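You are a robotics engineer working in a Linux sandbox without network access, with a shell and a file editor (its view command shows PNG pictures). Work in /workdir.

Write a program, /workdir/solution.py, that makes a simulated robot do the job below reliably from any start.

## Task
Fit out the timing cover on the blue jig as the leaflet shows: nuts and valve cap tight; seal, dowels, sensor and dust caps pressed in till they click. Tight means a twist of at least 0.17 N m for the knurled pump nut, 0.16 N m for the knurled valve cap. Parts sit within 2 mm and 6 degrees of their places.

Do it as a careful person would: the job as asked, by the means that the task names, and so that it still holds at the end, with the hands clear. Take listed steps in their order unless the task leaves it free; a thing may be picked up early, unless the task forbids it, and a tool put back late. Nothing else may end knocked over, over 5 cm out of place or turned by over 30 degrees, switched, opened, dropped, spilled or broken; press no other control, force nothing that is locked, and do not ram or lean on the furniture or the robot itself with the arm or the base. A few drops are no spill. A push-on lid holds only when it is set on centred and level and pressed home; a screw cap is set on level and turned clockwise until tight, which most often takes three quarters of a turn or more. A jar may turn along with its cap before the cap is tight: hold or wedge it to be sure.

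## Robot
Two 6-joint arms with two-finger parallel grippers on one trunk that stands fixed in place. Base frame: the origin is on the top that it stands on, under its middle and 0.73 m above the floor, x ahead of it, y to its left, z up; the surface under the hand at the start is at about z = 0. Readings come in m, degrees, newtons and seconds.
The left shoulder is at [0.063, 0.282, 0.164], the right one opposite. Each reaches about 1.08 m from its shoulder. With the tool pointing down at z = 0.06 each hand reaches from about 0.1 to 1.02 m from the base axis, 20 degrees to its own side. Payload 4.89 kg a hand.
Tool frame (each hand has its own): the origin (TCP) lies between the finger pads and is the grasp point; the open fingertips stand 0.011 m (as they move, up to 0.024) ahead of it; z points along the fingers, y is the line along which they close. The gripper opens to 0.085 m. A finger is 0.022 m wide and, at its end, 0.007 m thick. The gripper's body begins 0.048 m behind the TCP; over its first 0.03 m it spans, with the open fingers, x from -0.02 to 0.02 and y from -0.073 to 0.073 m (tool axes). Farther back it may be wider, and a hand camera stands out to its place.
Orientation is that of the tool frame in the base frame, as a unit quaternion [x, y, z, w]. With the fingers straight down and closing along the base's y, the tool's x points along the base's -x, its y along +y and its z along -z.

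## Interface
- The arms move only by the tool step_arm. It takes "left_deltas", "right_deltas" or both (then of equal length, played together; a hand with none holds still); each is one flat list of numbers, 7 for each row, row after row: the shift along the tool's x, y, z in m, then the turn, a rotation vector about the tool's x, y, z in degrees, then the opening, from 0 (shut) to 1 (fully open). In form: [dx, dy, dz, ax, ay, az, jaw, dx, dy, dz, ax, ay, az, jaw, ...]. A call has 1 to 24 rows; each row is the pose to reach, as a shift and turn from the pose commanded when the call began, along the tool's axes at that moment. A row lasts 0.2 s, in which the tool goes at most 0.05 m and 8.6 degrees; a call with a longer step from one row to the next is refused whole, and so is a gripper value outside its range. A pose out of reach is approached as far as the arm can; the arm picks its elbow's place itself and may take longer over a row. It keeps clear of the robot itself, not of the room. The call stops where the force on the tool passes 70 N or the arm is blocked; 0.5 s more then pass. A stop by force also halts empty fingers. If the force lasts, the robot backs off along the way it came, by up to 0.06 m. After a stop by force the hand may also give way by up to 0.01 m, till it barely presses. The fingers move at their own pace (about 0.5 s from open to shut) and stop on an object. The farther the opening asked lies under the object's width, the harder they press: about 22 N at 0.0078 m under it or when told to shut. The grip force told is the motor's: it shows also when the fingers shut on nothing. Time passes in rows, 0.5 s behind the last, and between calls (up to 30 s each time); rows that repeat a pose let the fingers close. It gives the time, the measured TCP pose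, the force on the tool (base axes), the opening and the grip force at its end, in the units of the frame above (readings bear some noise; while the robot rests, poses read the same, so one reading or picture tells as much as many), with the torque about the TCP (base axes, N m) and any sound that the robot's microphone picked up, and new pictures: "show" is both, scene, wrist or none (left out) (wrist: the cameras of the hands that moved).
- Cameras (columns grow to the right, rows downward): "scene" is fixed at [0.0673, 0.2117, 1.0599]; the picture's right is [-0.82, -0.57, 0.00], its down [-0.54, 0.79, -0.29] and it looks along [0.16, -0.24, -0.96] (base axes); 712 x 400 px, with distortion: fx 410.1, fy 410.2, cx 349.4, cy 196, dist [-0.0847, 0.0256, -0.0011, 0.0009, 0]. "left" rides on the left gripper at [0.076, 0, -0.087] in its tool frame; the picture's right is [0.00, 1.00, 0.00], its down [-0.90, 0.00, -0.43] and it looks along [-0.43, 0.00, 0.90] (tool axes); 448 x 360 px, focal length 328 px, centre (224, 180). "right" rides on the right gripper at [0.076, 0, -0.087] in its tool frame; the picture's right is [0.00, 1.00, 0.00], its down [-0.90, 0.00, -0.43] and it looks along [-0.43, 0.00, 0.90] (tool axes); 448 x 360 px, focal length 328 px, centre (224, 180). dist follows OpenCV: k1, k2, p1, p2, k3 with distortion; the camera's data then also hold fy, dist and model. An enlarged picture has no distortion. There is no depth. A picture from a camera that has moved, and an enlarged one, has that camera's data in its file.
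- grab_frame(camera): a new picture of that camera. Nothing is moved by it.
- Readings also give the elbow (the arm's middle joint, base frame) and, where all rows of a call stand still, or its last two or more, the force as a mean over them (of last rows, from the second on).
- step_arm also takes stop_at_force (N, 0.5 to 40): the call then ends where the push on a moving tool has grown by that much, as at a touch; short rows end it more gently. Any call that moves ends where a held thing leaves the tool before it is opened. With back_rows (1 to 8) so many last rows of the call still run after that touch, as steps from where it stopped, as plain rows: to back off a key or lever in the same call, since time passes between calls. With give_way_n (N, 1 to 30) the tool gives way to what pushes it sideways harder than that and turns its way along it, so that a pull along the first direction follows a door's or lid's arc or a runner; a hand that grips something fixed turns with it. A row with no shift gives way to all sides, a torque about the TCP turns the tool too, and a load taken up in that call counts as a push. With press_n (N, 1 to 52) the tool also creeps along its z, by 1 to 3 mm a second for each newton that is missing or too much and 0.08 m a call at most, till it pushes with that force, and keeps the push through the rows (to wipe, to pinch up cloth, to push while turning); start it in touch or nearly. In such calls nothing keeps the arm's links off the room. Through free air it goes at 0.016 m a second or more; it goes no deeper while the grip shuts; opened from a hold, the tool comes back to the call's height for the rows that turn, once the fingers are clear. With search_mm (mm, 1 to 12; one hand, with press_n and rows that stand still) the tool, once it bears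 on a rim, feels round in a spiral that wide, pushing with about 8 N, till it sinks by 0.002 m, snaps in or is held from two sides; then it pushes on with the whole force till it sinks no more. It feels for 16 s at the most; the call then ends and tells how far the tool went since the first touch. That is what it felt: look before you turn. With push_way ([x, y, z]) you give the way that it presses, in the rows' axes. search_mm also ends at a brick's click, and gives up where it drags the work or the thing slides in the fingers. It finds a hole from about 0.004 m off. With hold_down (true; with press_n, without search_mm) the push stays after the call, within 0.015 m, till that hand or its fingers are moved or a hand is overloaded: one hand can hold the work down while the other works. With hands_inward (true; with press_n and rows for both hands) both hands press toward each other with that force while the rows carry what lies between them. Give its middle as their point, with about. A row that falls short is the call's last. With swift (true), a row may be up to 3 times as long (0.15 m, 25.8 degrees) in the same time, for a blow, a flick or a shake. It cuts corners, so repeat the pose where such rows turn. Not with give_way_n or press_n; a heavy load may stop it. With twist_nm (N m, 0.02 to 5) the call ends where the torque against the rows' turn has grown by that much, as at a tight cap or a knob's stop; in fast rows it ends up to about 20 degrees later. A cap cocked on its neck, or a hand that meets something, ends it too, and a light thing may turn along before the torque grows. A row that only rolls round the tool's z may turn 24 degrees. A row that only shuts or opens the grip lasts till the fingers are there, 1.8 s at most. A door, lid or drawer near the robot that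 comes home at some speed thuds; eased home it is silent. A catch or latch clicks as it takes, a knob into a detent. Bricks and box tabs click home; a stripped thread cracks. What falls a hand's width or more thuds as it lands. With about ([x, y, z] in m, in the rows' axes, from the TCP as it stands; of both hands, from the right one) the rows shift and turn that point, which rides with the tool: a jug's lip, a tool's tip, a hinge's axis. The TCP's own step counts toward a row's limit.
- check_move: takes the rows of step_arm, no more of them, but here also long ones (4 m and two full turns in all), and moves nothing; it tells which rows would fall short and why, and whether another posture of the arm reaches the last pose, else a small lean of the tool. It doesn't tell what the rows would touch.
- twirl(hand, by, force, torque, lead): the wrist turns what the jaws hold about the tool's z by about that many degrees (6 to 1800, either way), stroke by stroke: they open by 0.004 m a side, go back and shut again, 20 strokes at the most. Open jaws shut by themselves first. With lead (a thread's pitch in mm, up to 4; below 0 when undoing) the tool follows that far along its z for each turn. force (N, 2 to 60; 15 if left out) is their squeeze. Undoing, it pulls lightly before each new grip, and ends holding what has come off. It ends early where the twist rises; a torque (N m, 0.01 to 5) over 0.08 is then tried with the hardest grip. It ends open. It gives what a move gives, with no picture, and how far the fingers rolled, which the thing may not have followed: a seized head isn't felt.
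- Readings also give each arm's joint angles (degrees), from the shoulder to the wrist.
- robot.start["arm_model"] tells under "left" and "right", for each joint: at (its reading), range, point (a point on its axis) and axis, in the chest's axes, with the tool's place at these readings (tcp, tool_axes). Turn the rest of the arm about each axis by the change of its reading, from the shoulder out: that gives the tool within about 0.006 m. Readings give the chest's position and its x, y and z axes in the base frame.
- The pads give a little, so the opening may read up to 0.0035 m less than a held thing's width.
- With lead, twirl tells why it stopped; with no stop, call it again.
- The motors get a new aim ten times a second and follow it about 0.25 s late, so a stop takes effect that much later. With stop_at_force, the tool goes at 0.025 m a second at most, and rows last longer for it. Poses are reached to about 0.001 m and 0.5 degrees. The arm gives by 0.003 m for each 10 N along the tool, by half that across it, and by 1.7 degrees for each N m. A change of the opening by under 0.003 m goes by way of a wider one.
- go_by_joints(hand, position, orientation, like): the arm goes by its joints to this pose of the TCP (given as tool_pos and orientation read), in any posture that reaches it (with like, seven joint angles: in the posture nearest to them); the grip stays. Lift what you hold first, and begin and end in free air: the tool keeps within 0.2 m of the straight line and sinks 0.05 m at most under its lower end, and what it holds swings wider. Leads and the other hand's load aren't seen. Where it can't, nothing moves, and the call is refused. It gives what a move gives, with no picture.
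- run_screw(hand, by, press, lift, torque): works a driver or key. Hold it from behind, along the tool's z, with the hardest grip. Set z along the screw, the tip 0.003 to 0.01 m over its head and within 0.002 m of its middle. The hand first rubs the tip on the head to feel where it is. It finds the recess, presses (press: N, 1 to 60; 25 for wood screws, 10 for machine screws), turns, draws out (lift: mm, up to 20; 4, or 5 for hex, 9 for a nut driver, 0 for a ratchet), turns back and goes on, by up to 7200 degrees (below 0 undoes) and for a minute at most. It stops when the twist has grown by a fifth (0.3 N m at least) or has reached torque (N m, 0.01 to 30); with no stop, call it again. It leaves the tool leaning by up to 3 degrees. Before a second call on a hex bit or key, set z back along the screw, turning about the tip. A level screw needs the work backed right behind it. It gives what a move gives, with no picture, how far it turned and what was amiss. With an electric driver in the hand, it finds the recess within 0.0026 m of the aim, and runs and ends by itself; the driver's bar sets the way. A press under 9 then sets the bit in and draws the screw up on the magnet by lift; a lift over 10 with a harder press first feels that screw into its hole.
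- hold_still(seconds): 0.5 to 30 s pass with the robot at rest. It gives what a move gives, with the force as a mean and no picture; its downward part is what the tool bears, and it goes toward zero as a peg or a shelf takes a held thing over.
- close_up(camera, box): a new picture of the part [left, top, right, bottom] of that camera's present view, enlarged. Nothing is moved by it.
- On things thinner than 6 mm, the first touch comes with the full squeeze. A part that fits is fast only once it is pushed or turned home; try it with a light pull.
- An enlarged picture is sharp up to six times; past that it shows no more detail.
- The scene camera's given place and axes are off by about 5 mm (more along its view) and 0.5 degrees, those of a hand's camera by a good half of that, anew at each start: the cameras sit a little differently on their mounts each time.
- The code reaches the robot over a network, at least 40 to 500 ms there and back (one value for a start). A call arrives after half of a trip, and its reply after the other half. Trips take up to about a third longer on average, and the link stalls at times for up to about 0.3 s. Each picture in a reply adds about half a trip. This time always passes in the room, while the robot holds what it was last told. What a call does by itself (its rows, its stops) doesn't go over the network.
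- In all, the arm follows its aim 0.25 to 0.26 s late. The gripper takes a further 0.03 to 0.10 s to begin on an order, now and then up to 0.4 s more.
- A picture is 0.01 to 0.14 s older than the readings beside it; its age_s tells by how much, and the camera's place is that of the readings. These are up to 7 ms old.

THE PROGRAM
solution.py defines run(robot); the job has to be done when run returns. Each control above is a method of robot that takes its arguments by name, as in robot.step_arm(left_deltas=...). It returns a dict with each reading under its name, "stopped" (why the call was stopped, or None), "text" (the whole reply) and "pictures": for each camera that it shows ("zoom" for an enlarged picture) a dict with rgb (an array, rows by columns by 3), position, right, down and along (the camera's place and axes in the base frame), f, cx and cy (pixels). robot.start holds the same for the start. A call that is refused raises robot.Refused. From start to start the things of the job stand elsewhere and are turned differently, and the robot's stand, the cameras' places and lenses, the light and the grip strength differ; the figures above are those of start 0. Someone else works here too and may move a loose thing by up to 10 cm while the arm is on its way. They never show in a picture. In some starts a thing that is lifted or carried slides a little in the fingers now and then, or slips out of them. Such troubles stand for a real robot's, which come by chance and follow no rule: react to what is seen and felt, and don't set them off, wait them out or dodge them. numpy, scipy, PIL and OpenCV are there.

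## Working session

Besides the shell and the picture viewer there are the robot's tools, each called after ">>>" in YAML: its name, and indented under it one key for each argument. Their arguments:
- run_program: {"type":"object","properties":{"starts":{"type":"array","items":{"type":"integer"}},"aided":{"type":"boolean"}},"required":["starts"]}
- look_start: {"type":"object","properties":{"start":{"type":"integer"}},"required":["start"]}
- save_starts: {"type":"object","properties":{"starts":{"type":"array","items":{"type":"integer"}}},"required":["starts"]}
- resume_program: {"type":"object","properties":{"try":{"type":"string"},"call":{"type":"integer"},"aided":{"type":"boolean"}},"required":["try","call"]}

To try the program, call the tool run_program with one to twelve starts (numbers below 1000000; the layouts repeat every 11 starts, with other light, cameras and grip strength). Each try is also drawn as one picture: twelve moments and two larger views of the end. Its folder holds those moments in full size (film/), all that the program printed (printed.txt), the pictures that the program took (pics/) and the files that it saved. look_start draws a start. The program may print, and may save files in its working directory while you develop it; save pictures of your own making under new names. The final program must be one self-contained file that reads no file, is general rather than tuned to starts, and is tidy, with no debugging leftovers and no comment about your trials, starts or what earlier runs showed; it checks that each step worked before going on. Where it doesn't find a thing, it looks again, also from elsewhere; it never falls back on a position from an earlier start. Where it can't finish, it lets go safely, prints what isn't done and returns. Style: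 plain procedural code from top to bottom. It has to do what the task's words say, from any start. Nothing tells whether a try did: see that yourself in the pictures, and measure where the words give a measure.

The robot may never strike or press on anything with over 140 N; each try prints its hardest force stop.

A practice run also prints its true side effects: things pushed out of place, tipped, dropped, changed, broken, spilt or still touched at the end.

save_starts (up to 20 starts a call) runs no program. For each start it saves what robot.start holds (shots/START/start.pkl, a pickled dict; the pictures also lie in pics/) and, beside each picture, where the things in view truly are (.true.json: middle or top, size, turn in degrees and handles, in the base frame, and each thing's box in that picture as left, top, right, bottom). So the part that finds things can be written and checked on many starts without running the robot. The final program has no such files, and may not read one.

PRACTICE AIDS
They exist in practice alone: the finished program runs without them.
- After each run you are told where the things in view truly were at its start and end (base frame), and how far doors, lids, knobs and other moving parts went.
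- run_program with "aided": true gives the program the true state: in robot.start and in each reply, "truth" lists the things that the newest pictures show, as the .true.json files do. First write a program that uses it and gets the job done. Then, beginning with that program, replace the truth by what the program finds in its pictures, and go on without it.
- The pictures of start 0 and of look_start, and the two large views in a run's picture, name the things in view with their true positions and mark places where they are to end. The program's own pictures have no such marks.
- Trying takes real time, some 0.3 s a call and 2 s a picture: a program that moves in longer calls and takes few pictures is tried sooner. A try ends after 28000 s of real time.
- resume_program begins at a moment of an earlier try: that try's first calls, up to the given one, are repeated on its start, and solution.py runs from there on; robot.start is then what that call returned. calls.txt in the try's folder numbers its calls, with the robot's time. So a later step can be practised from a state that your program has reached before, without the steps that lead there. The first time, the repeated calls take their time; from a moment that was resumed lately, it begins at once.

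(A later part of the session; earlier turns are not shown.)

```bash
cd /workdir && cat src/20_motion.py src/40_looking.py
```

```text
# ---------------------------------------------------------------------------------------------------- the arms

@functools.cache
def link_balls():
    """Balls that enclose an arm: how far each lies along every link, its radius, and the link that it is on."""
    balls = []
    for link, (length, before, beyond, radius) in enumerate(LINKS):
        for along in np.linspace(-before, length + beyond, math.ceil((before + length + beyond) / 0.045) + 1):
            balls.append(np.r_[LINKS[:link, 0], along, np.zeros(len(LINKS) - link - 1), radius, link])
    return np.array(balls)


def arm_at(hand, joints):
    """The tool's pose at some joint angles, and the arm as balls (x, y, z, radius, link)."""
    ahead = np.array([math.cos(joints[0]), math.sin(joints[0]), 0])
    aside = np.array([-ahead[1], ahead[0], 0])
    upper, fore, wrist, under = (math.sin(angle) * ahead + math.cos(angle) * Z
                                 for angle in np.cumsum([joints[1], joints[2], math.pi / 2 - joints[3], math.pi / 2]))
    z = math.sin(joints[4]) * under + math.cos(joints[4]) * aside
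    across = math.cos(joints[4]) * under - math.sin(joints[4]) * aside
    x = -math.cos(joints[5]) * wrist - math.sin(joints[5]) * across
    y = math.sin(joints[5]) * wrist - math.cos(joints[5]) * across
    runs = np.array([Z, aside, upper, -aside, fore, aside, wrist, z])
    tool = np.eye(4)
    tool[:3] = np.column_stack([x, y, z, ARM_BASE + LINKS[:, 0] @ runs])
    centres = moved(MIRROR[hand], ARM_BASE + link_balls()[:, :-2] @ runs)
    return MIRROR[hand] @ tool @ MIRROR[hand], np.hstack([centres, link_balls()[:, -2:]])


def joints_for(hand, tool):
    """The joint angles that put the tool at a pose, elbow up; None where it is out of reach."""
    height, inward, upper, outward, fore, aside, wrist, length = LINKS[:, 0]
    x, _, z, place = (MIRROR[hand] @ tool @ MIRROR[hand])[:3].T
    centre = place - length * z - ARM_BASE - height * Z
    sine = (inward - outward + aside) / max(math.hypot(*centre[:2]), MM)
    if sine > 0.93:
        return None
    heading = math.atan2(centre[1], centre[0]) - math.asin(sine)
    ahead = np.array([math.cos(heading), math.sin(heading), 0])
    dip = math.atan2(-z @ ahead, -z[2])
    run = math.cos(dip) * ahead - math.sin(dip) * Z
    out, up = (centre - wrist * run) @ ahead, centre[2] - wrist * run[2]
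    cosine = (out ** 2 + up ** 2 - upper ** 2 - fore ** 2) / (2 * upper * fore)
    if abs(cosine) > 1:
        return None
    elbow = math.acos(cosine)
    shoulder = math.atan2(out, up) - math.atan2(fore * math.sin(elbow), upper + fore * cosine)
    return np.array([heading, shoulder, elbow, (shoulder + elbow - dip + 1.3) % (2 * math.pi) - 1.3,
                     math.acos(np.clip(z[1] * ahead[0] - z[0] * ahead[1], -1, 1)),
                     math.atan2(np.linalg.det([run, z, x]), -run @ x)])


def tips_ahead(width):
    """How far the fingertips stand ahead of the tool's origin at an opening."""
    return math.sqrt(0.057 ** 2 - (width / 2 - 0.006) ** 2) - 0.033


def finger_boxes(width):
    """The fingers as boxes in the tool's frame, from the tips back."""
    pad, tips = width / 2, tips_ahead(width)
    return [((-half, half), (side * pad, side * (pad + thickness)), (tips - far, tips - near))
            for half, thickness, near, far in FINGER for side in (1, -1)]


@functools.cache
def hand_points(width):
    """Points all over the gripper and its camera, in the tool's frame; they lie closest on the fingers' ends."""
    clouds = []
    for k, box in enumerate(finger_boxes(width) + HAND_BOXES):
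        spacing = (2.5 if k < 2 else 4 if k < 4 else 14) * MM
        grid = np.stack(np.meshgrid(*[np.linspace(a, b, math.ceil(abs(b - a) / spacing) + 1) for a, b in box]), -1)
        clouds.append(grid[~ndimage.binary_erosion(np.ones(grid.shape[:3]))])
    return np.vstack(clouds)


def other_hand(hand):
    return HANDS[1 - HANDS.index(hand)]


def body_beside(job, hand):
    """The robot without one arm, as balls."""
    tool, balls = arm_at(other_hand(hand), job["joints"][other_hand(hand)])
    gripper = [np.r_[moved(tool, -back * Z), radius] for back, radius in ((0.1, 0.11), (0.02, 0.08))]
    return np.vstack([POST, balls[:, :4], gripper])


def in_range(joints):
    return joints is not None and (joints > JOINT_RANGE[:, 0]).all() and (joints < JOINT_RANGE[:, 1]).all()


def body_gap(job, hand, tool, points):
    """How near the arm at a pose, and points that ride with the tool, come to the robot itself; 0 if out of reach."""
    joints = joints_for(hand, tool)
    if not in_range(joints):
        return 0.0
    arm, body = arm_at(hand, joints)[1], body_beside(job, hand)
    riding = np.column_stack([moved(tool, points[::5]), np.full(len(points[::5]), 0.01)])
    pairs = [(arm, body), (riding, body), (riding, arm[arm[:, 4] <= 4]), (arm[arm[:, 4] >= 5], arm[arm[:, 4] <= 2])]
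    return min((cdist(a[:, :3], b[:, :3]) - a[:, 3:4] - b[:, 3]).min() for a, b in pairs)


def is_clear(job, hand, tool, points, heights, margin=BODY_MARGIN):
    """Whether the arm can stand at a pose with nothing of it, or of the points, in the height map or the robot."""
    if gap_under(heights, moved(tool, points)) < 0 or body_gap(job, hand, tool, points) < margin:
        return False
    arm = arm_at(hand, joints_for(hand, tool))[1]
    arm = arm[arm[:, 4] >= 3][:-1]
    skin = unit(np.vstack([-Z, level_points(circle(0, 0, 1, 6), 0), level_points(circle(0, 0, 1, 6), -1)]))
    return gap_under(job["airspace"], arm[:, None, :3] + arm[:, None, 3:4] * skin) > 0


# ------------------------------------------------------------------------------------------------------- moving

def call(job, control, **arguments):
    """Uses one of the robot's controls and takes note of the readings that it gives."""
    try:
        reply = noted(job, getattr(job["robot"], control)(**arguments))
    except job["robot"].Refused as refusal:
        return dict(stopped="refused", text=f"would fall short: {refusal}")
    return dict(reply, stopped="out of reach") if "approached as far as" in reply["text"] else reply


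def noted(job, reply):
    for hand in HANDS:
        if f"{hand}_tool_pos" in reply:
            attitude = spin(Rotation.from_quat(reply[f"{hand}_orientation"]).as_rotvec())
            job["felt"][hand] = shift(reply[f"{hand}_tool_pos"]) @ attitude
            job["joints"][hand] = np.radians(np.delete(reply[f"{hand}_joint angles"], 2))
            job["width"][hand] = reply[f"{hand}_gripper_width"]
            job["load"][hand] = np.r_[reply[f"{hand}_contact_force"], reply[f"{hand}_torque"]]
    job["heard"] += re.findall(r"\w+", reply.get("heard", ""))
    return reply


def straight(start, end, step=0.02):
    """Poses along the straight way between two poses, without the first."""
    twist = rotation_of(inverse(start) @ end)
    count = math.ceil(max(distance(start[:3, 3], end[:3, 3]), 0.35 * np.linalg.norm(twist), 1e-6) / step)
    return [shift((end - start)[:3, 3] * k / count) @ start @ spin(twist * k / count) for k in range(1, count + 1)]


def effort(a, b):
    """Roughly the seconds that it takes to go from some joint angles to others."""
    return float(np.linalg.norm((a - b) * (1.6, 1.6, 1.2, 0.8, 1.0, 0.8)))


def by_joints(hand, stops):
    """Poses along the way through some sets of joint angles, without the first."""
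    return [arm_at(hand, joints)[0] for a, b in zip(stops, stops[1:])
            for joints in np.linspace(a, b, math.ceil(effort(a, b) / 0.05) + 1)[1:]]


def rows_for(job, hand, poses):
    """The rows that lead through some poses, with turns that run on past half a circle."""
    rows, back, twist = [], inverse(job["tool"][hand]), np.zeros(3)
    for pose in poses:
        short = np.degrees(rotation_of(back @ pose))
        twist = min(short, short - 360 * unit(short), key=functools.partial(distance, twist))
        rows.append(np.r_[(back @ pose)[:3, 3], twist, job["jaw"][hand] / FULL_WIDTH])
    return np.array(rows)


def can_follow(job, hand, poses):
    """Whether the robot agrees that it can go through some poses."""
    rows = rows_for(job, hand, poses[::-math.ceil(len(poses) / MAX_ROWS)][::-1])
    return "fall short" not in call(job, "check_move", **{f"{hand}_deltas": rows.ravel().tolist()})["text"]


def track(job, hand, told, step=0.0):
    """Keeps track of the pose that the tool is told to take, from which rows count, and about which it trembles.

    The pose as reckoned from the rows, if it can be, is blended with the readings by a Kalman filter.
    """
    felt = job["felt"][hand]
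    tremble = 0.35 * MM + 0.04 * step + 0.3 * MM * max(np.linalg.norm(job["load"][hand][:3]) - 1.5, 0)
    noise = np.diag([tremble ** 2] * 3 + [(0.002 + 2 * tremble) ** 2] * 3)
    if told is None or (departure(felt, told) ** 2 > 30 * np.diag(noise + job["doubt"][hand]) + (4 * MM) ** 2).any():
        job["tool"][hand], job["doubt"][hand] = felt, noise
        return
    lever = np.eye(6)
    lever[:3, 3:] = np.cross((told - job["tool"][hand])[:3, 3], np.eye(3))
    doubt = lever @ job["doubt"][hand] @ lever.T + np.eye(6) * (0.08 * MM) ** 2
    gain = doubt @ inverse(doubt + noise)
    job["tool"][hand], job["doubt"][hand] = nudged(told, gain @ departure(felt, told)), doubt - gain @ doubt


def play(job, hand, poses, jaws=(), **options):
    """Goes through poses in one call, a row for each; the first rows may have openings of their own."""
    rows, felt = rows_for(job, hand, poses), job["felt"][hand]
    rows[:len(jaws), 6] = np.array(jaws) / FULL_WIDTH
    reply = call(job, "step_arm", **{f"{hand}_deltas": rows.ravel().tolist()}, **options)
    poses = [job["tool"][hand]] + poses
    if "press_n" in options or reply["stopped"] and "row's line" not in reply["text"]:
        track(job, hand, None)
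    elif reply["stopped"]:
        line = [pose for a, b in zip(poses, poses[1:]) for pose in straight(a, b, 0.2 * MM)]
        track(job, hand, min(line, key=lambda pose: distance(pose[:3, 3], job["felt"][hand][:3, 3])))
        way = unit((poses[-1] - poses[0])[:3, 3])
        job["doubt"][hand][:3, :3] += np.outer(way, way) * (0.4 * MM) ** 2
    elif np.array_equal(felt, job["felt"][hand]):
        job["tool"][hand] = poses[-1]
    else:
        track(job, hand, poses[-1], distance(poses[-1][:3, 3], poses[-4:][0][:3, 3]) / 2)
    return reply


def creep(job, hand, goal, crawl=0.0, force=4):
    """Goes straight to a pose, slowing to a crawl for the last stretch; tells whether something stopped it."""
    line = straight(job["tool"][hand], goal, 0.1 * MM)
    left, rows = len(line), []
    while left:
        left = max(left - int(np.clip((left - crawl / (0.1 * MM)) / 3, 10, 50)), 0)
        rows.append(line[-1 - left])
    return any(play(job, hand, rows[first:first + MAX_ROWS], stop_at_force=force)["stopped"]
               for first in range(0, len(rows), MAX_ROWS))


def follow(job, hand, path):
    """Goes along a path, easing off at its ends and corners and with a part in hand; False if it was stopped."""
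    poses, pace = [job["tool"][hand]], 0.038 if job["held"][hand] else 0.09
    for pose in path:
        poses += straight(poses[-1], pose, 4 * MM)
    moves = np.array([np.r_[(b - a)[:3, 3], 0.35 * rotation_of(b @ inverse(a))] for a, b in zip(poses, poses[1:])])
    lengths = np.linalg.norm(moves.reshape(-1, 2, 3), axis=2).max(1)
    way = np.r_[0, np.cumsum(lengths)]
    corners = way[np.r_[True, (unit(moves[1:]) * unit(moves[:-1])).sum(1) < 0.8, True]]
    clock = np.r_[0, np.cumsum(lengths / np.minimum(abs(way[1:, None] - corners).min(1) + 0.02, pace))]
    rows = [poses[k] for k in np.searchsorted(clock, np.arange(1, clock[-3:][0]))] + poses[-2:]
    while rows:
        far = np.linalg.norm(rows_for(job, hand, rows[:MAX_ROWS])[:, 3:6], axis=1) > 150
        count = int(far.argmax()) if far.any() else len(far)
        if play(job, hand, rows[:count], swift=pace > 0.04)["stopped"]:
            return False
        rows = rows[count:]
    return True


def riding_points(job, hand):
    """Points on the gripper and on what it holds, in the tool's frame."""
    held = job["held"][hand]
    points = hand_points(round(max(job["width"][hand], job["jaw"][hand]), 3))
    return np.vstack([points, moved(held["pose"], shape_of(held["name"])["surface"][:200])]) if held else points


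def ways_out(job, hand, tool, points):
    """Short straight ways from a pose into free air: none at all, upward, backward, or back toward the robot."""
    offsets = [0 * Z, 0.05 * Z, -0.06 * tool[:3, 2], 0.12 * Z, -0.12 * tool[:3, 2], 0.06 * (Z - X), 0.2 * Z]
    for offset in offsets:
        path = [tool] + straight(tool, shift(offset) @ tool)
        clear = [is_clear(job, hand, pose, points, job["airspace"]) for pose in path]
        if clear[-1] and clear == sorted(clear):
            yield path


def route(job, hand, goal, onward=()):
    """A path through free air to a goal from which the arm can go onward through some poses; None if there is none."""
    points = riding_points(job, hand)
    if not is_clear(job, hand, goal, points, job["airspace"]):
        return None
    outs, ins = (list(ways_out(job, hand, pose, points)) for pose in (job["tool"][hand], goal))
    plans = []
    for way_out, way_in in itertools.product(outs, ins):
        a, b = joints_for(hand, way_out[-1]), joints_for(hand, way_in[-1])
        high = [np.r_[joints[0], PARKED[1:5], joints[5]] for joints in (a, (a + b) / 2, b)]
        for stops in ([a, b], [a, (a + b + high[1]) / 3, b], [a, high[1], b], [a, high[0], high[2], b]):
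            cost = sum(map(effort, stops, stops[1:])) + 0.1 * (len(way_out) + len(way_in))
            plans.append((cost, way_out[1:], stops, way_in[-2::-1]))
    refusals = 0
    for _, way_out, stops, way_in in sorted(plans, key=lambda plan: plan[0]):
        path, margin = by_joints(hand, stops), (1 + refusals) * BODY_MARGIN
        if refusals < 5 and all(is_clear(job, hand, pose, points, job["airspace"], margin) for pose in path):
            path = way_out + path + way_in + [goal]
            if can_follow(job, hand, path + list(onward)):
                return path
            refusals += 1
    return None


def travel(job, hand, goal):
    """Goes to a pose through free air; False if it did not get there."""
    path = route(job, hand, goal)
    return path is not None and follow(job, hand, path)


def park(job, hand):
    """Swings an arm out to its side, where it is in nobody's way."""
    if effort(job["joints"][hand], PARKED) > 0.1:
        travel(job, hand, arm_at(hand, PARKED)[0])


def set_jaw(job, hand, width):
    job["jaw"][hand] = min(max(width, 0), FULL_WIDTH)
    return play(job, hand, [job["tool"][hand]] * 2)




# ------------------------------------------------------------------------------------------------------ looking

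def view_from(job, hand, tool, point=None, focal=FOCAL, centre=PICTURE / 2):
    """What is known of a hand camera's view at a pose of the tool, short of the picture.

    If it is meant for one point, no part of the robot that lies beyond that point counts as being in the way.
    """
    view = {"hand": hand, "given tool": tool, "given f": focal, "centre": centre, "width": job["width"][hand]}
    view, joints = calibrated(job, view), joints_for(hand, tool)
    arm, eye = arm_at(hand, job["joints"][hand] if joints is None else joints)[1], view["camera"][:3, 3]
    balls = np.vstack([arm[arm[:, 4] <= 4, :4], body_beside(job, hand)])
    if point is not None:
        balls = balls[np.linalg.norm(balls[:, :3] - eye, axis=1) < distance(point, eye)]
    return dict(view, open=open_mask(view, balls))


def given_tool(job, hand, picture):
    """The tool's pose as a picture's data have it; notes by how much that is off from the readings."""
    camera = np.eye(4)
    camera[:3] = np.column_stack([picture[key] for key in ("right", "down", "along", "position")])
    tool = shift(camera[:3, 3]) @ spin(rotation_of(camera)) @ inverse(MOUNT)
    job["offsets"][hand].append(departure(job["felt"][hand], tool))
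    return tool


def take_view(job, hand, point=None, radius=None):
    """A picture from a hand's camera: all of its view, or an enlargement of what lies within a radius of a point."""
    if radius is None:
        picture = call(job, "grab_frame", camera=hand)["pictures"][hand]
    else:
        view = view_from(job, hand, job["tool"][hand])
        half = np.clip(FOCAL * radius / moved(inverse(view["camera"]), point)[2] / PICTURE[1], 1 / 12, 1 / 2) * PICTURE
        middle = np.clip(project(view, point), half, PICTURE - half)
        box = np.rint(np.r_[middle - half, middle + half]).astype(int).tolist()
        picture = call(job, "close_up", camera=hand, box=box)["pictures"]["zoom"]
    centre = np.array([picture["cx"], picture["cy"]])
    view = view_from(job, hand, given_tool(job, hand, picture), point, picture["f"], centre)
    return dict(view, rgb=np.asarray(picture["rgb"]))


def aimed(point, yaw, pitch, away):
    """The tool's pose when its camera looks at a point from some way away, at a pitch from straight down."""
    attitude = turn(Z, yaw) @ turn(Y, angle_between(MOUNT[:3, 2], Z) - pitch) @ DOWN
    return shift(point - moved(attitude @ MOUNT, away * Z)) @ attitude


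def chart(job):
    """Brings the maps up to date: the ground with the fitted parts, and the airspace well above everything."""
    job["fixed"] = with_parts(job["ground"], job["fitted"])
    job["airspace"] = np.maximum(cv2.dilate(with_parts(job["fixed"], job["loose"]), np.ones((25, 25))) + 0.015, 0.07)


def use(job, hand):
    """Gets the other arm out of the way."""
    park(job, other_hand(hand))
    return hand


def look_at(job, hand, point, radius, earlier):
    """An enlarged view of a point from close by, from another side than the earlier views; None if there is none."""
    around = point + level_points(circle(0, 0, radius / MM / 2, 8), 4)
    points, options = riding_points(job, hand), []
    for yaw, pitch, away in itertools.product(range(0, 360, 20), (-10, 8, 25, 42, 55), (0.2, 0.28)):
        tool = aimed(point, yaw, pitch, away)
        if is_clear(job, hand, tool, points, job["airspace"], 3 * BODY_MARGIN):
            gaze = (tool @ MOUNT)[:3, 2]
            apart = min([angle_between(gaze, point - view["camera"][:3, 3]) for view in earlier] + [42])
            options.append((effort(job["joints"][hand], joints_for(hand, tool)) + 15 * away - 0.25 * apart
                            + 0.02 * abs(pitch - 25), tool))
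    options = [(cost - 12 * in_sight(view_from(job, hand, tool, point), around, job["fixed"]).mean(), tool)
               for cost, tool in sorted(options, key=lambda option: option[0])[:60]]
    for _, tool in sorted(options, key=lambda option: option[0])[:8]:
        if travel(job, hand, tool):
            return take_view(job, hand, point, radius)
    return None


def nearest_hands(job, point):
    return sorted(job["hands"], key=lambda hand: distance(moved(MIRROR[hand], ARM_BASE), point))


def look_down_on(job, point):
    """A wide view of a point from high above it, or None."""
    hand = use(job, nearest_hands(job, point)[0])
    heading = point - moved(MIRROR[hand], ARM_BASE)
    for pitch in (0, 20):
        if travel(job, hand, aimed(point, math.degrees(math.atan2(heading[1], heading[0])), pitch, 0.5)):
            view = take_view(job, hand)
            job["lens"][hand]["grey"] = bench_grey([view], blank_map())
            return calibrated(job, view)
    return None


def find_jig(job):
    """Sweeps the bench from the middle outward till the cover shows; gives its pose, or None."""
    views = []
    for x, y in itertools.product((0.35, 0.5), (-0.12, 0.12, 0.45, -0.45, 0.8, -0.8)):
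        views += filter(None, [look_down_on(job, np.array([x, y, 0]))])
        cover = find_cover(views)
        if cover is not None:
            if distance(cover[:2, 3], (x, y)) > 0.08:
                views += filter(None, [look_down_on(job, cover[:3, 3])])
            return find_cover(views)
    return None


def bench_points(job):
    """A grid of the places where a part may lie."""
    points = map_points(job["fixed"][::20, ::20], 20 * MM).reshape(-1, 3)
    x, y, z = moved(inverse(job["station"]), points).T / MM
    feet = np.min([np.hypot(*(points[:, :2] / MM - foot[:2]).T) - foot[3] for foot in FEET], 0)
    return points[(BENCH_DEPTH[0] < x) & (x < BENCH_DEPTH[1]) & (BENCH_SIDES[0] < y) & (y < BENCH_SIDES[1])
                  & (feet > 5) & ((x < LEAFLET_FOOT) | (z < BOARD_TOP + 1))]


def sweep(job, hand, wanted, views):
    """Adds wide views from one hand till each wanted point that it can see has been seen from two sides."""
    targets, options = wanted + 10 * MM * Z, []
    set_jaw(job, use(job, hand), FULL_WIDTH)
    for spot, yaw, pitch in itertools.product(np.unique(np.rint(wanted[:, :2] / 0.1), axis=0) * 0.1,
                                              range(0, 360, 45), (5, 30)):
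        tool = aimed(np.r_[spot, 0], yaw, pitch, 0.33)
        if is_clear(job, hand, tool, riding_points(job, hand), job["airspace"], 3 * BODY_MARGIN):
            options.append((tool, joints_for(hand, tool), sight_lines(job, view_from(job, hand, tool), targets)))
    lines = [sight_lines(job, view, targets) for view in views] + [0 * targets]
    while options:
        cosines = np.einsum("anc,bnc->nab", lines, lines)
        unseen, settled = ~cosines.any((1, 2)), ((cosines != 0) & (cosines < 0.95)).any((1, 2))
        mean = unit(np.sum(lines, 0))
        gains = np.array([line.any(1) @ (unseen + 0.4 * (~settled & ((line * mean).sum(1) < 0.94)))
                          for *_, line in options])
        if gains.max() < 4:
            break
        tool, *_ = options.pop((gains / [3 + effort(job["joints"][hand], option[1]) for option in options]).argmax())
        if travel(job, hand, tool):
            views.append(take_view(job, hand))
            lines.append(sight_lines(job, views[-1], targets))


def sight_lines(job, view, points):
    """The direction from which a view shows each point well; zero where it does not."""
    lines = points - view["camera"][:3, 3]
    framed = (abs(project(view, points) - PICTURE / 2) < PICTURE / 2 - 18).all(1)
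    good = framed & in_sight(view, points, job["fixed"]) & (np.linalg.norm(lines, axis=1) < 0.45)
    return unit(lines) * good[:, None]


def calibrate(job, hand, views):
    """Finds how a hand's camera sits, and where the cover is for that arm, from views all round the cover."""
    cover, views = job["station"], [view for view in views if view["hand"] == hand]
    for _ in range(2):
        for x, y, roll, pitch in CALIBRATION_VIEWS:
            point = moved(cover, np.array([x, y, COVER_TOP]) * MM)
            tools = [aimed(point, yaw, pitch, 0.2) for yaw in range(0, 360, 15)]
            tools = [tool for tool in tools if is_clear(job, hand, tool, riding_points(job, hand), job["airspace"])]
            tools.sort(key=lambda tool: abs(joints_for(hand, tool)[5] - math.radians(roll)))
            if any(travel(job, hand, tool) for tool in tools[:3]):
                views.append(take_view(job, hand))
        job["lens"][hand]["grey"] = bench_grey(views, job["fixed"])
        lens, cover, share = fit_lens(job["lens"][hand], cover, [calibrated(job, view) for view in views])
        if share > 0.4:
            job["lens"][hand], job["cover"][hand] = lens, cover
            break
    return views


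def still_needed(job):
    return [name for name, _ in STEPS[len(job["fitted"]):]]


def survey(job, wanted):
    """Looks over some points of the bench, each with the nearer hand, and notes the boards and loose parts there."""
    views = []
    for hand in sorted(job["hands"], key=lambda hand: -effort(job["joints"][hand], PARKED)):
        own = wanted[[nearest_hands(job, point)[0] == hand for point in wanted]]
        if len(own):
            sweep(job, hand, own, views)
        if hand not in job["cover"]:
            views = [view for view in views if view["hand"] != hand] + calibrate(job, use(job, hand), views)
    job["hands"] = list(job["cover"])
    views = [calibrated(job, view) for view in views]
    if job["boards"] is None and job["hands"]:
        job["station"] = job["cover"][nearest_hands(job, job["station"][:3, 3])[0]]
        job["boards"] = find_boards(views, job["station"])
        job["ground"] = ground_map(job["station"], job["boards"])
    job["loose"] = [part for part in job["loose"] if cdist([part["pose"][:2, 3]], wanted[:, :2]).min() > 0.02]
    chart(job)
    names = still_needed(job)
    for part in job["loose"]:
        if part["name"] in names and part["score"] > PROVEN:
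            names.remove(part["name"])
    job["loose"] += spot_parts(names, views, job["fixed"], wanted, job["loose"], job["mistaken"] + job["fitted"])
    chart(job)


def inspect(job, sighting):
    """Looks closely at a sighting and replaces it with what is there; None if that is no such part."""
    name, spot = sighting["name"], middle_of(sighting["name"], sighting["pose"])
    radius, views, part = shape_of(name)["radius"], [], dict(score=0)
    hand = use(job, nearest_hands(job, spot)[0])
    job["jaw"][hand] = FULL_WIDTH
    for count in range(3):
        views += filter(None, [look_at(job, hand, spot, radius + 14 * MM, views)])
        if count and len(views) > 1:
            part = dict(locate(name, views, job["fixed"], spot, 14 * MM, fine=True), hand=hand)
            if not CHANCE < part["score"] < SURE:
                break
    job["loose"] = without(job["loose"], [sighting])
    proven = part["score"] > PROVEN and not twins_of(part, job["fitted"])
    if proven:
        job["loose"] = [other for other in job["loose"] if not overlap(part, other)] + [part]
    elif sighting["score"] < SURE:
        job["mistaken"].append(sighting)
    chart(job)
    return part if proven else None


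def find(job, name):
    """A loose part of a kind, seen from close by; where it is gone, looks around that place and then everywhere."""
    for reach in (0, 0.14, 0.3, 2.0, 2.0):
        job["mistaken"] = [] if reach == 0.3 else job["mistaken"]
        wanted = bench_points(job)
        wanted = wanted[np.linalg.norm((wanted - job["last seen"].get(name, 0.9 * X))[:, :2], axis=1) < reach]
        if len(wanted):
            survey(job, wanted)
        for sighting in sorted(job["loose"], key=lambda part: -part["score"]):
            if sighting["name"] == name:
                part = inspect(job, sighting)
                if part:
                    return part
                if sighting["score"] > PROVEN:
                    job["last seen"][name] = sighting["pose"][:3, 3]
    return None
```

```bash
cd /workdir && cat src/50_planning.py src/60_job.py
```

```text
# ----------------------------------------------------------------------------------------------------- planning

@functools.cache
def grips_of(name):
    """The ways to hold a part, the best first; each has the tool's pose in the part's frame.

    The fingers always close across the part's axis. At a pitch of 0 they point along it, from the top.
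    """
    part, shape = PARTS[name], shape_of(name)
    width, low, high = np.array(part["band"]) * MM
    band, usual = np.linspace(low, high, 50)[:, None] * Z, (low + high) / 2 - part["tips"] * MM
    grips = []
    for pitch, aside, deeper in itertools.product(PITCHES, (0, 4, -4, 8, -8), np.arange(-15, 19, 1.5)):
        tips = shift((low + high) / 2 * Z) @ turn(Y, pitch) @ DOWN @ shift((aside * MM, 0, usual + deeper * MM))
        x, _, z = moved(inverse(tips), band).T
        contact = ((abs(x) < FINGER[0][0]) & (z < -1.5 * MM * abs(tips[0, 2]))).mean() * (high - low) / MM
        x, y, z = moved(inverse(tips), shape["surface"][:3000]).T
        fouled = ((abs(x) < FINGER[0][0] + MM) & (z < MM) & (abs(y) > width / 2 + 0.7 * MM)).any()
        if contact > 2 and not fouled and z.min() > -FINGER[2][2] and (pitch or deeper <= 0):
            cost = 0.3 * max(9 - contact, 0) ** 2 + 0.15 * abs(deeper) + 0.4 * abs(aside)
            grips.append(dict(tool=tips @ shift(-tips_ahead(width) * Z), pitch=pitch,
                              cost=cost + 0.2 * abs(pitch) + 6 * bool(pitch)))
    return sorted(grips, key=cost_of)


def cost_of(option):
    return option["cost"]


def handiest(options, joints):
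    """Stances with the way to them from some joint angles counted into their cost, the best first."""
    return sorted((dict(stance, cost=stance["cost"] + effort(joints, stance["joints"]) / 2) for stance in options),
                  key=cost_of)


def was_refused(job, joints):
    return any(effort(joints, other) < 0.2 for other in job["refused"])


def cramping(maps, points):
    """The cost of how near some points come to anything; infinite where they touch."""
    cells = cells_of(points)
    return next((cost for cost, heights in maps if (points[:, 2] > heights[cells] + 0.7 * MM).all()), math.inf)


def stances(job, hand, name, frame, grip, maps):
    """The turns about a frame's z at which the hand can reach in with a grip (the tool's pose in that frame)."""
    width, found = width_of(name), {}
    closed = hand_points(round(width, 3))
    openings = [(width + 14 * MM, 0), (width + 5 * MM, 3)]
    if PARTS[name].get("polished") and abs(frame[2, 2]) < 0.9:
        openings.append((width + 26 * MM, -1))
    for azimuth in PARTS[name].get("azimuths", range(0, 360, 10)):
        tool = frame @ turn(Z, azimuth) @ grip
        lean = angle_between(tool[:3, 2], -Z)
        joints = joints_for(hand, tool) if lean < STEEP else None
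        if not in_range(joints) or cramping(maps[-1:], moved(tool, closed)) == math.inf or was_refused(job, joints):
            continue
        costs = {}
        for opening, cost in openings:
            points = hand_points(round(opening, 3))
            swept = np.vstack([closed] + [points - back * Z for back in (0, 0.01, 0.025, 0.045)])
            costs[opening] = cost + cramping(maps, moved(tool, swept)) + 0.1 * lean
        opening = min(costs, key=costs.get)
        points = hand_points(round(opening, 3))
        if costs[opening] < math.inf and is_clear(job, hand, tool, points, maps[-1][1]):
            found[azimuth] = dict(hand=hand, tool=tool, hover=tool @ shift(-0.045 * Z), joints=joints, opening=opening,
                                  cost=costs[opening] + 0.6 * max(30 - body_gap(job, hand, tool, points) / MM, 0))
    return found


def free_spots(job, hand, name, near):
    """A few bare, flat places, handy for a hand, where a part can be put down."""
    flat = cv2.morphologyEx(with_parts(job["fixed"], job["loose"]), cv2.MORPH_GRADIENT, np.ones((3, 3))) == 0
    points = bench_points(job)
    reach = np.linalg.norm(points - moved(MIRROR[hand], ARM_BASE), axis=1)
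    handy = (reach > 0.28) & (reach < 0.7) & (abs(points[:, 0] - 0.35) < 0.18) & (points[:, 2] < 16 * MM)
    room = handy * cv2.distanceTransform(np.uint8(flat), cv2.DIST_L2, 5)[cells_of(points)] * MM
    roomy = handy & (room >= min(shape_of(name)["radius"] + 30 * MM, room.max() - 5 * MM))
    spots = []
    for point in sorted(points[roomy], key=functools.partial(distance, near)):
        if len(spots) < 5 and all(distance(point, spot) > 0.08 for spot in spots):
            spots.append(point)
    return spots


def seat_of(job, hand, place):
    return job["cover"][hand] @ shift(np.array(place) * MM)


def seat_stances(job, hand, name, place, grip, maps):
    """The stances in which a grip brings a part to its seat, or as near above it as the part may be let go.

    "stroke" tells by how many degrees the hand can go on clockwise round the seat.
    """
    part, seat = PARTS[name], seat_of(job, hand, place)
    for drop in range(0, part["drop"] + 1):
        found = stances(job, hand, name, shift(drop * MM * Z) @ seat, grip["tool"], maps)
        for azimuth, stance in found.items():
            stroke = next((more for more in range(0, 150, 10) if (azimuth - more - 10) % 360 not in found), 150)
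            stance.update(seat=seat, drop=drop * MM, stroke=stroke,
                          hover=shift((part["travel"] - drop + 8) * MM * Z) @ stance["tool"])
            stance["cost"] += 0.4 * abs(grip["pitch"]) + 0.1 * (150 - stroke) * (part["fix"] == "screw")
        if part["fix"] == "screw":
            found = {azimuth: stance for azimuth, stance in found.items() if stance["stroke"] > 30}
        if found:
            return found
    return {}


def resting(name, grip):
    """How a grip puts a part down on the origin: upright or, if that takes too much lean, on its side."""
    attitude = turn(Y, -PARTS[name].get("lies", 90) * np.sign(grip["pitch"]) * (abs(grip["pitch"]) > STEEP))
    points = moved(attitude, shape_of(name)["surface"][:3000])
    return shift(-np.r_[points[:, :2].mean(0), points[:, 2].min()]) @ attitude


def bench_stances(job, hand, name, spots, grip, maps):
    """The stances in which a grip puts a part down at the first of some spots that allows it."""
    for spot in spots:
        found = stances(job, hand, name, shift(spot), resting(name, grip) @ grip["tool"], maps)
        if found:
            return {azimuth: dict(stance, spot=spot, hover=shift(0.02 * Z) @ stance["tool"])
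                    for azimuth, stance in found.items()}
    return {}


def with_way_on(job, hand, name, spot, grip, puts, maps):
    """Those stances for laying a part on its side at a spot from which it can next be stood up, even if it rolls."""
    azimuths, fingers = set(), hand_points(round(width_of(name), 3))
    for pitch, half in itertools.product([pitch for pitch in PITCHES if 40 < abs(pitch) < STEEP], (0, 180)):
        lying = resting(name, grip) @ turn(Z, half)
        tools = [lying @ other["tool"] for other in grips_of(name) if other["pitch"] == pitch]
        for tool in [tool for tool in tools if moved(tool, fingers)[:, 2].min() > 1.5 * MM][:1]:
            azimuths.update(stances(job, hand, name, shift(spot), tool, maps))
    return {azimuth: put for azimuth, put in puts.items()
            if azimuths >= {(azimuth + more) % 360 for more in (-20, -10, 0, 10, 20)}}


def room_maps(job, part):
    """Height maps of all but one part, ever less widened, each with the cost of needing to come that near."""
    heights = with_parts(job["fixed"], without(job["loose"], [part]))
    return [(cost, cv2.dilate(heights, cv2.getStructuringElement(cv2.MORPH_ELLIPSE, (2 * room + 1,) * 2)))
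            for room, cost in ((5, 0), (3, 2), (2, 5), (1, 12))]


def least_seating_cost(job, name, place, maps):
    """The cost of seating a part that can be gripped in any way."""
    least = math.inf
    for grip, hand in itertools.product(grips_of(name), job["hands"]):
        if grip["cost"] + 0.5 * abs(grip["pitch"]) < least and abs(grip["pitch"]) < STEEP:
            least = min([least] + [grip["cost"] + stance["cost"]
                                   for stance in seat_stances(job, hand, name, place, grip, maps).values()])
    return least


def plans_for(job, part, place):
    """Stances for taking a part, the best first, each with the stances ("puts") for setting it down from that grip.

    It goes to its place on the cover or, if it has none or is better gripped anew, on to the bench.
    """
    name, maps, joints = part["name"], room_maps(job, part), job["joints"]
    job = dict(job, joints=dict.fromkeys(HANDS, PARKED), loose=without(job["loose"], [part]))
    least, plans, best = least_seating_cost(job, name, place, maps) if place else 0, [], math.inf
    poses = [part["pose"]] + [upended(name, part["pose"])] * PARTS[name].get("reversible", False)
    spots = {hand: free_spots(job, hand, name, part["pose"][:3, 3]) for hand in job["hands"]}
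    for grip, hand, pose in itertools.product(grips_of(name), nearest_hands(job, part["pose"][:3, 3]), poses):
        detour = least + 14 * bool(place) + 25 * (abs(grip["pitch"]) > STEEP and pose[2, 2] > -0.5)
        if grip["cost"] + min(0.5 * abs(grip["pitch"]), detour) > best or best <= least + 3:
            continue
        takes = stances(job, hand, name, pose, grip["tool"], maps)
        ways = [(0, seat_stances(job, hand, name, place, grip, maps))] if takes and place else []
        if takes and grip["cost"] + detour < best:
            ways.append((detour, bench_stances(job, hand, name, spots[hand], grip, maps)))
        for (azimuth, stance), (cost, puts) in itertools.product(takes.items(), ways):
            puts = handiest([put for turned, put in puts.items()
                             if "seat" not in put or (turned - azimuth) % PARTS[name].get("repeat", 10) == 0],
                            stance["joints"])
            if puts:
                cost += grip["cost"] + stance["cost"] + puts[0]["cost"] + 6 * (hand != part["hand"])
                cost += 0.3 * effort(joints[hand], stance["joints"])
                plans.append(dict(stance, grip=grip, pose=pose, puts=puts, cost=cost))
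                best = min(best, cost)
    return sorted(plans, key=cost_of)


# ------------------------------------------------------------------------------------------------------ the job

def new_job(robot):
    """Everything that the program knows, as it is at the start."""
    job = {"robot": robot, "hands": list(HANDS), "tool": {}, "felt": {}, "doubt": {}, "joints": {}, "width": {},
           "load": {}, "heard": [], "jaw": dict.fromkeys(HANDS, FULL_WIDTH), "held": dict.fromkeys(HANDS),
           "lens": {hand: dict(mount=MOUNT, scale=1.0, grey=None) for hand in HANDS},
           "offsets": {hand: [] for hand in HANDS}, "cover": {}, "boards": None, "airspace": blank_map() + 0.3,
           "loose": [], "fitted": [], "mistaken": [], "last seen": {}, "refused": []}
    noted(job, robot.start)
    for hand in HANDS:
        given_tool(job, hand, robot.start["pictures"][hand])
        track(job, hand, None)
    return job


def get_to_know(job):
    """Finds the jig, and surveys the bench with the hands that can reach it; False if it cannot be made out.

    An empty seat looks somewhat like the part that belongs in it, so sightings there count as mistaken at first.
    """
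    job["station"] = find_jig(job)
    if job["station"] is None:
        return False
    job["hands"] = [hand for hand in HANDS if distance(moved(MIRROR[hand], ARM_BASE), job["station"][:3, 3]) < 0.8]
    job["ground"] = ground_map(job["station"], [])
    job["mistaken"] = [dict(name=name, pose=job["station"] @ shift(np.array(place) * MM)) for name, place in STEPS]
    chart(job)
    survey(job, bench_points(job))
    return bool(job["hands"])


def clear_around(job, point, margin, spared):
    """Moves the loose parts within a margin of a point to bare places, all but one; tells whether any was moved."""
    cleared = False
    for sighting in without(job["loose"], [spared]):
        part = inspect(job, sighting) if covers(sighting, point, margin) else None
        plan = take(job, part, None) if part else None
        if plan:
            put_down(job, plan)
            cleared = True
    return cleared


def fit_step(job, name, place):
    """Fits one part, finding and gripping it anew as often as need be; False if that does not succeed."""
    job["refused"], seat, carried, dead_ends = [], moved(job["station"], np.array(place) * MM), 0, 0
    for _ in range(14):
        clear_around(job, seat, shape_of(name)["radius"], None)
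        part = find(job, name)
        if not part:
            break
        plan = take(job, part, place)
        if plan and "seat" in plan["puts"][0]:
            carried += 1
            if install(job, plan, fussy=carried % 3 > 0):
                return True
        if plan and job["held"][plan["hand"]]:
            put_down(job, plan)
        if "hemmed in" in part and not any(clear_around(job, point, 0.06, part)
                                           for point in (middle_of(name, part["pose"]), seat)):
            job["loose"], job["refused"], dead_ends = without(job["loose"], [part]), [], dead_ends + 1
            job["mistaken"].append(part)
            job["last seen"][name] = part["pose"][:3, 3]
            if dead_ends == 3:
                break
    return False


def run(robot):
    job, steps = new_job(robot), list(STEPS)
    if get_to_know(job):
        while steps and fit_step(job, *steps[0]):
            steps.pop(0)
    for hand in HANDS:
        park(job, hand)
    print("Not done: " + ", ".join(name for name, _ in steps) if steps else "The timing cover is fitted out.")
```

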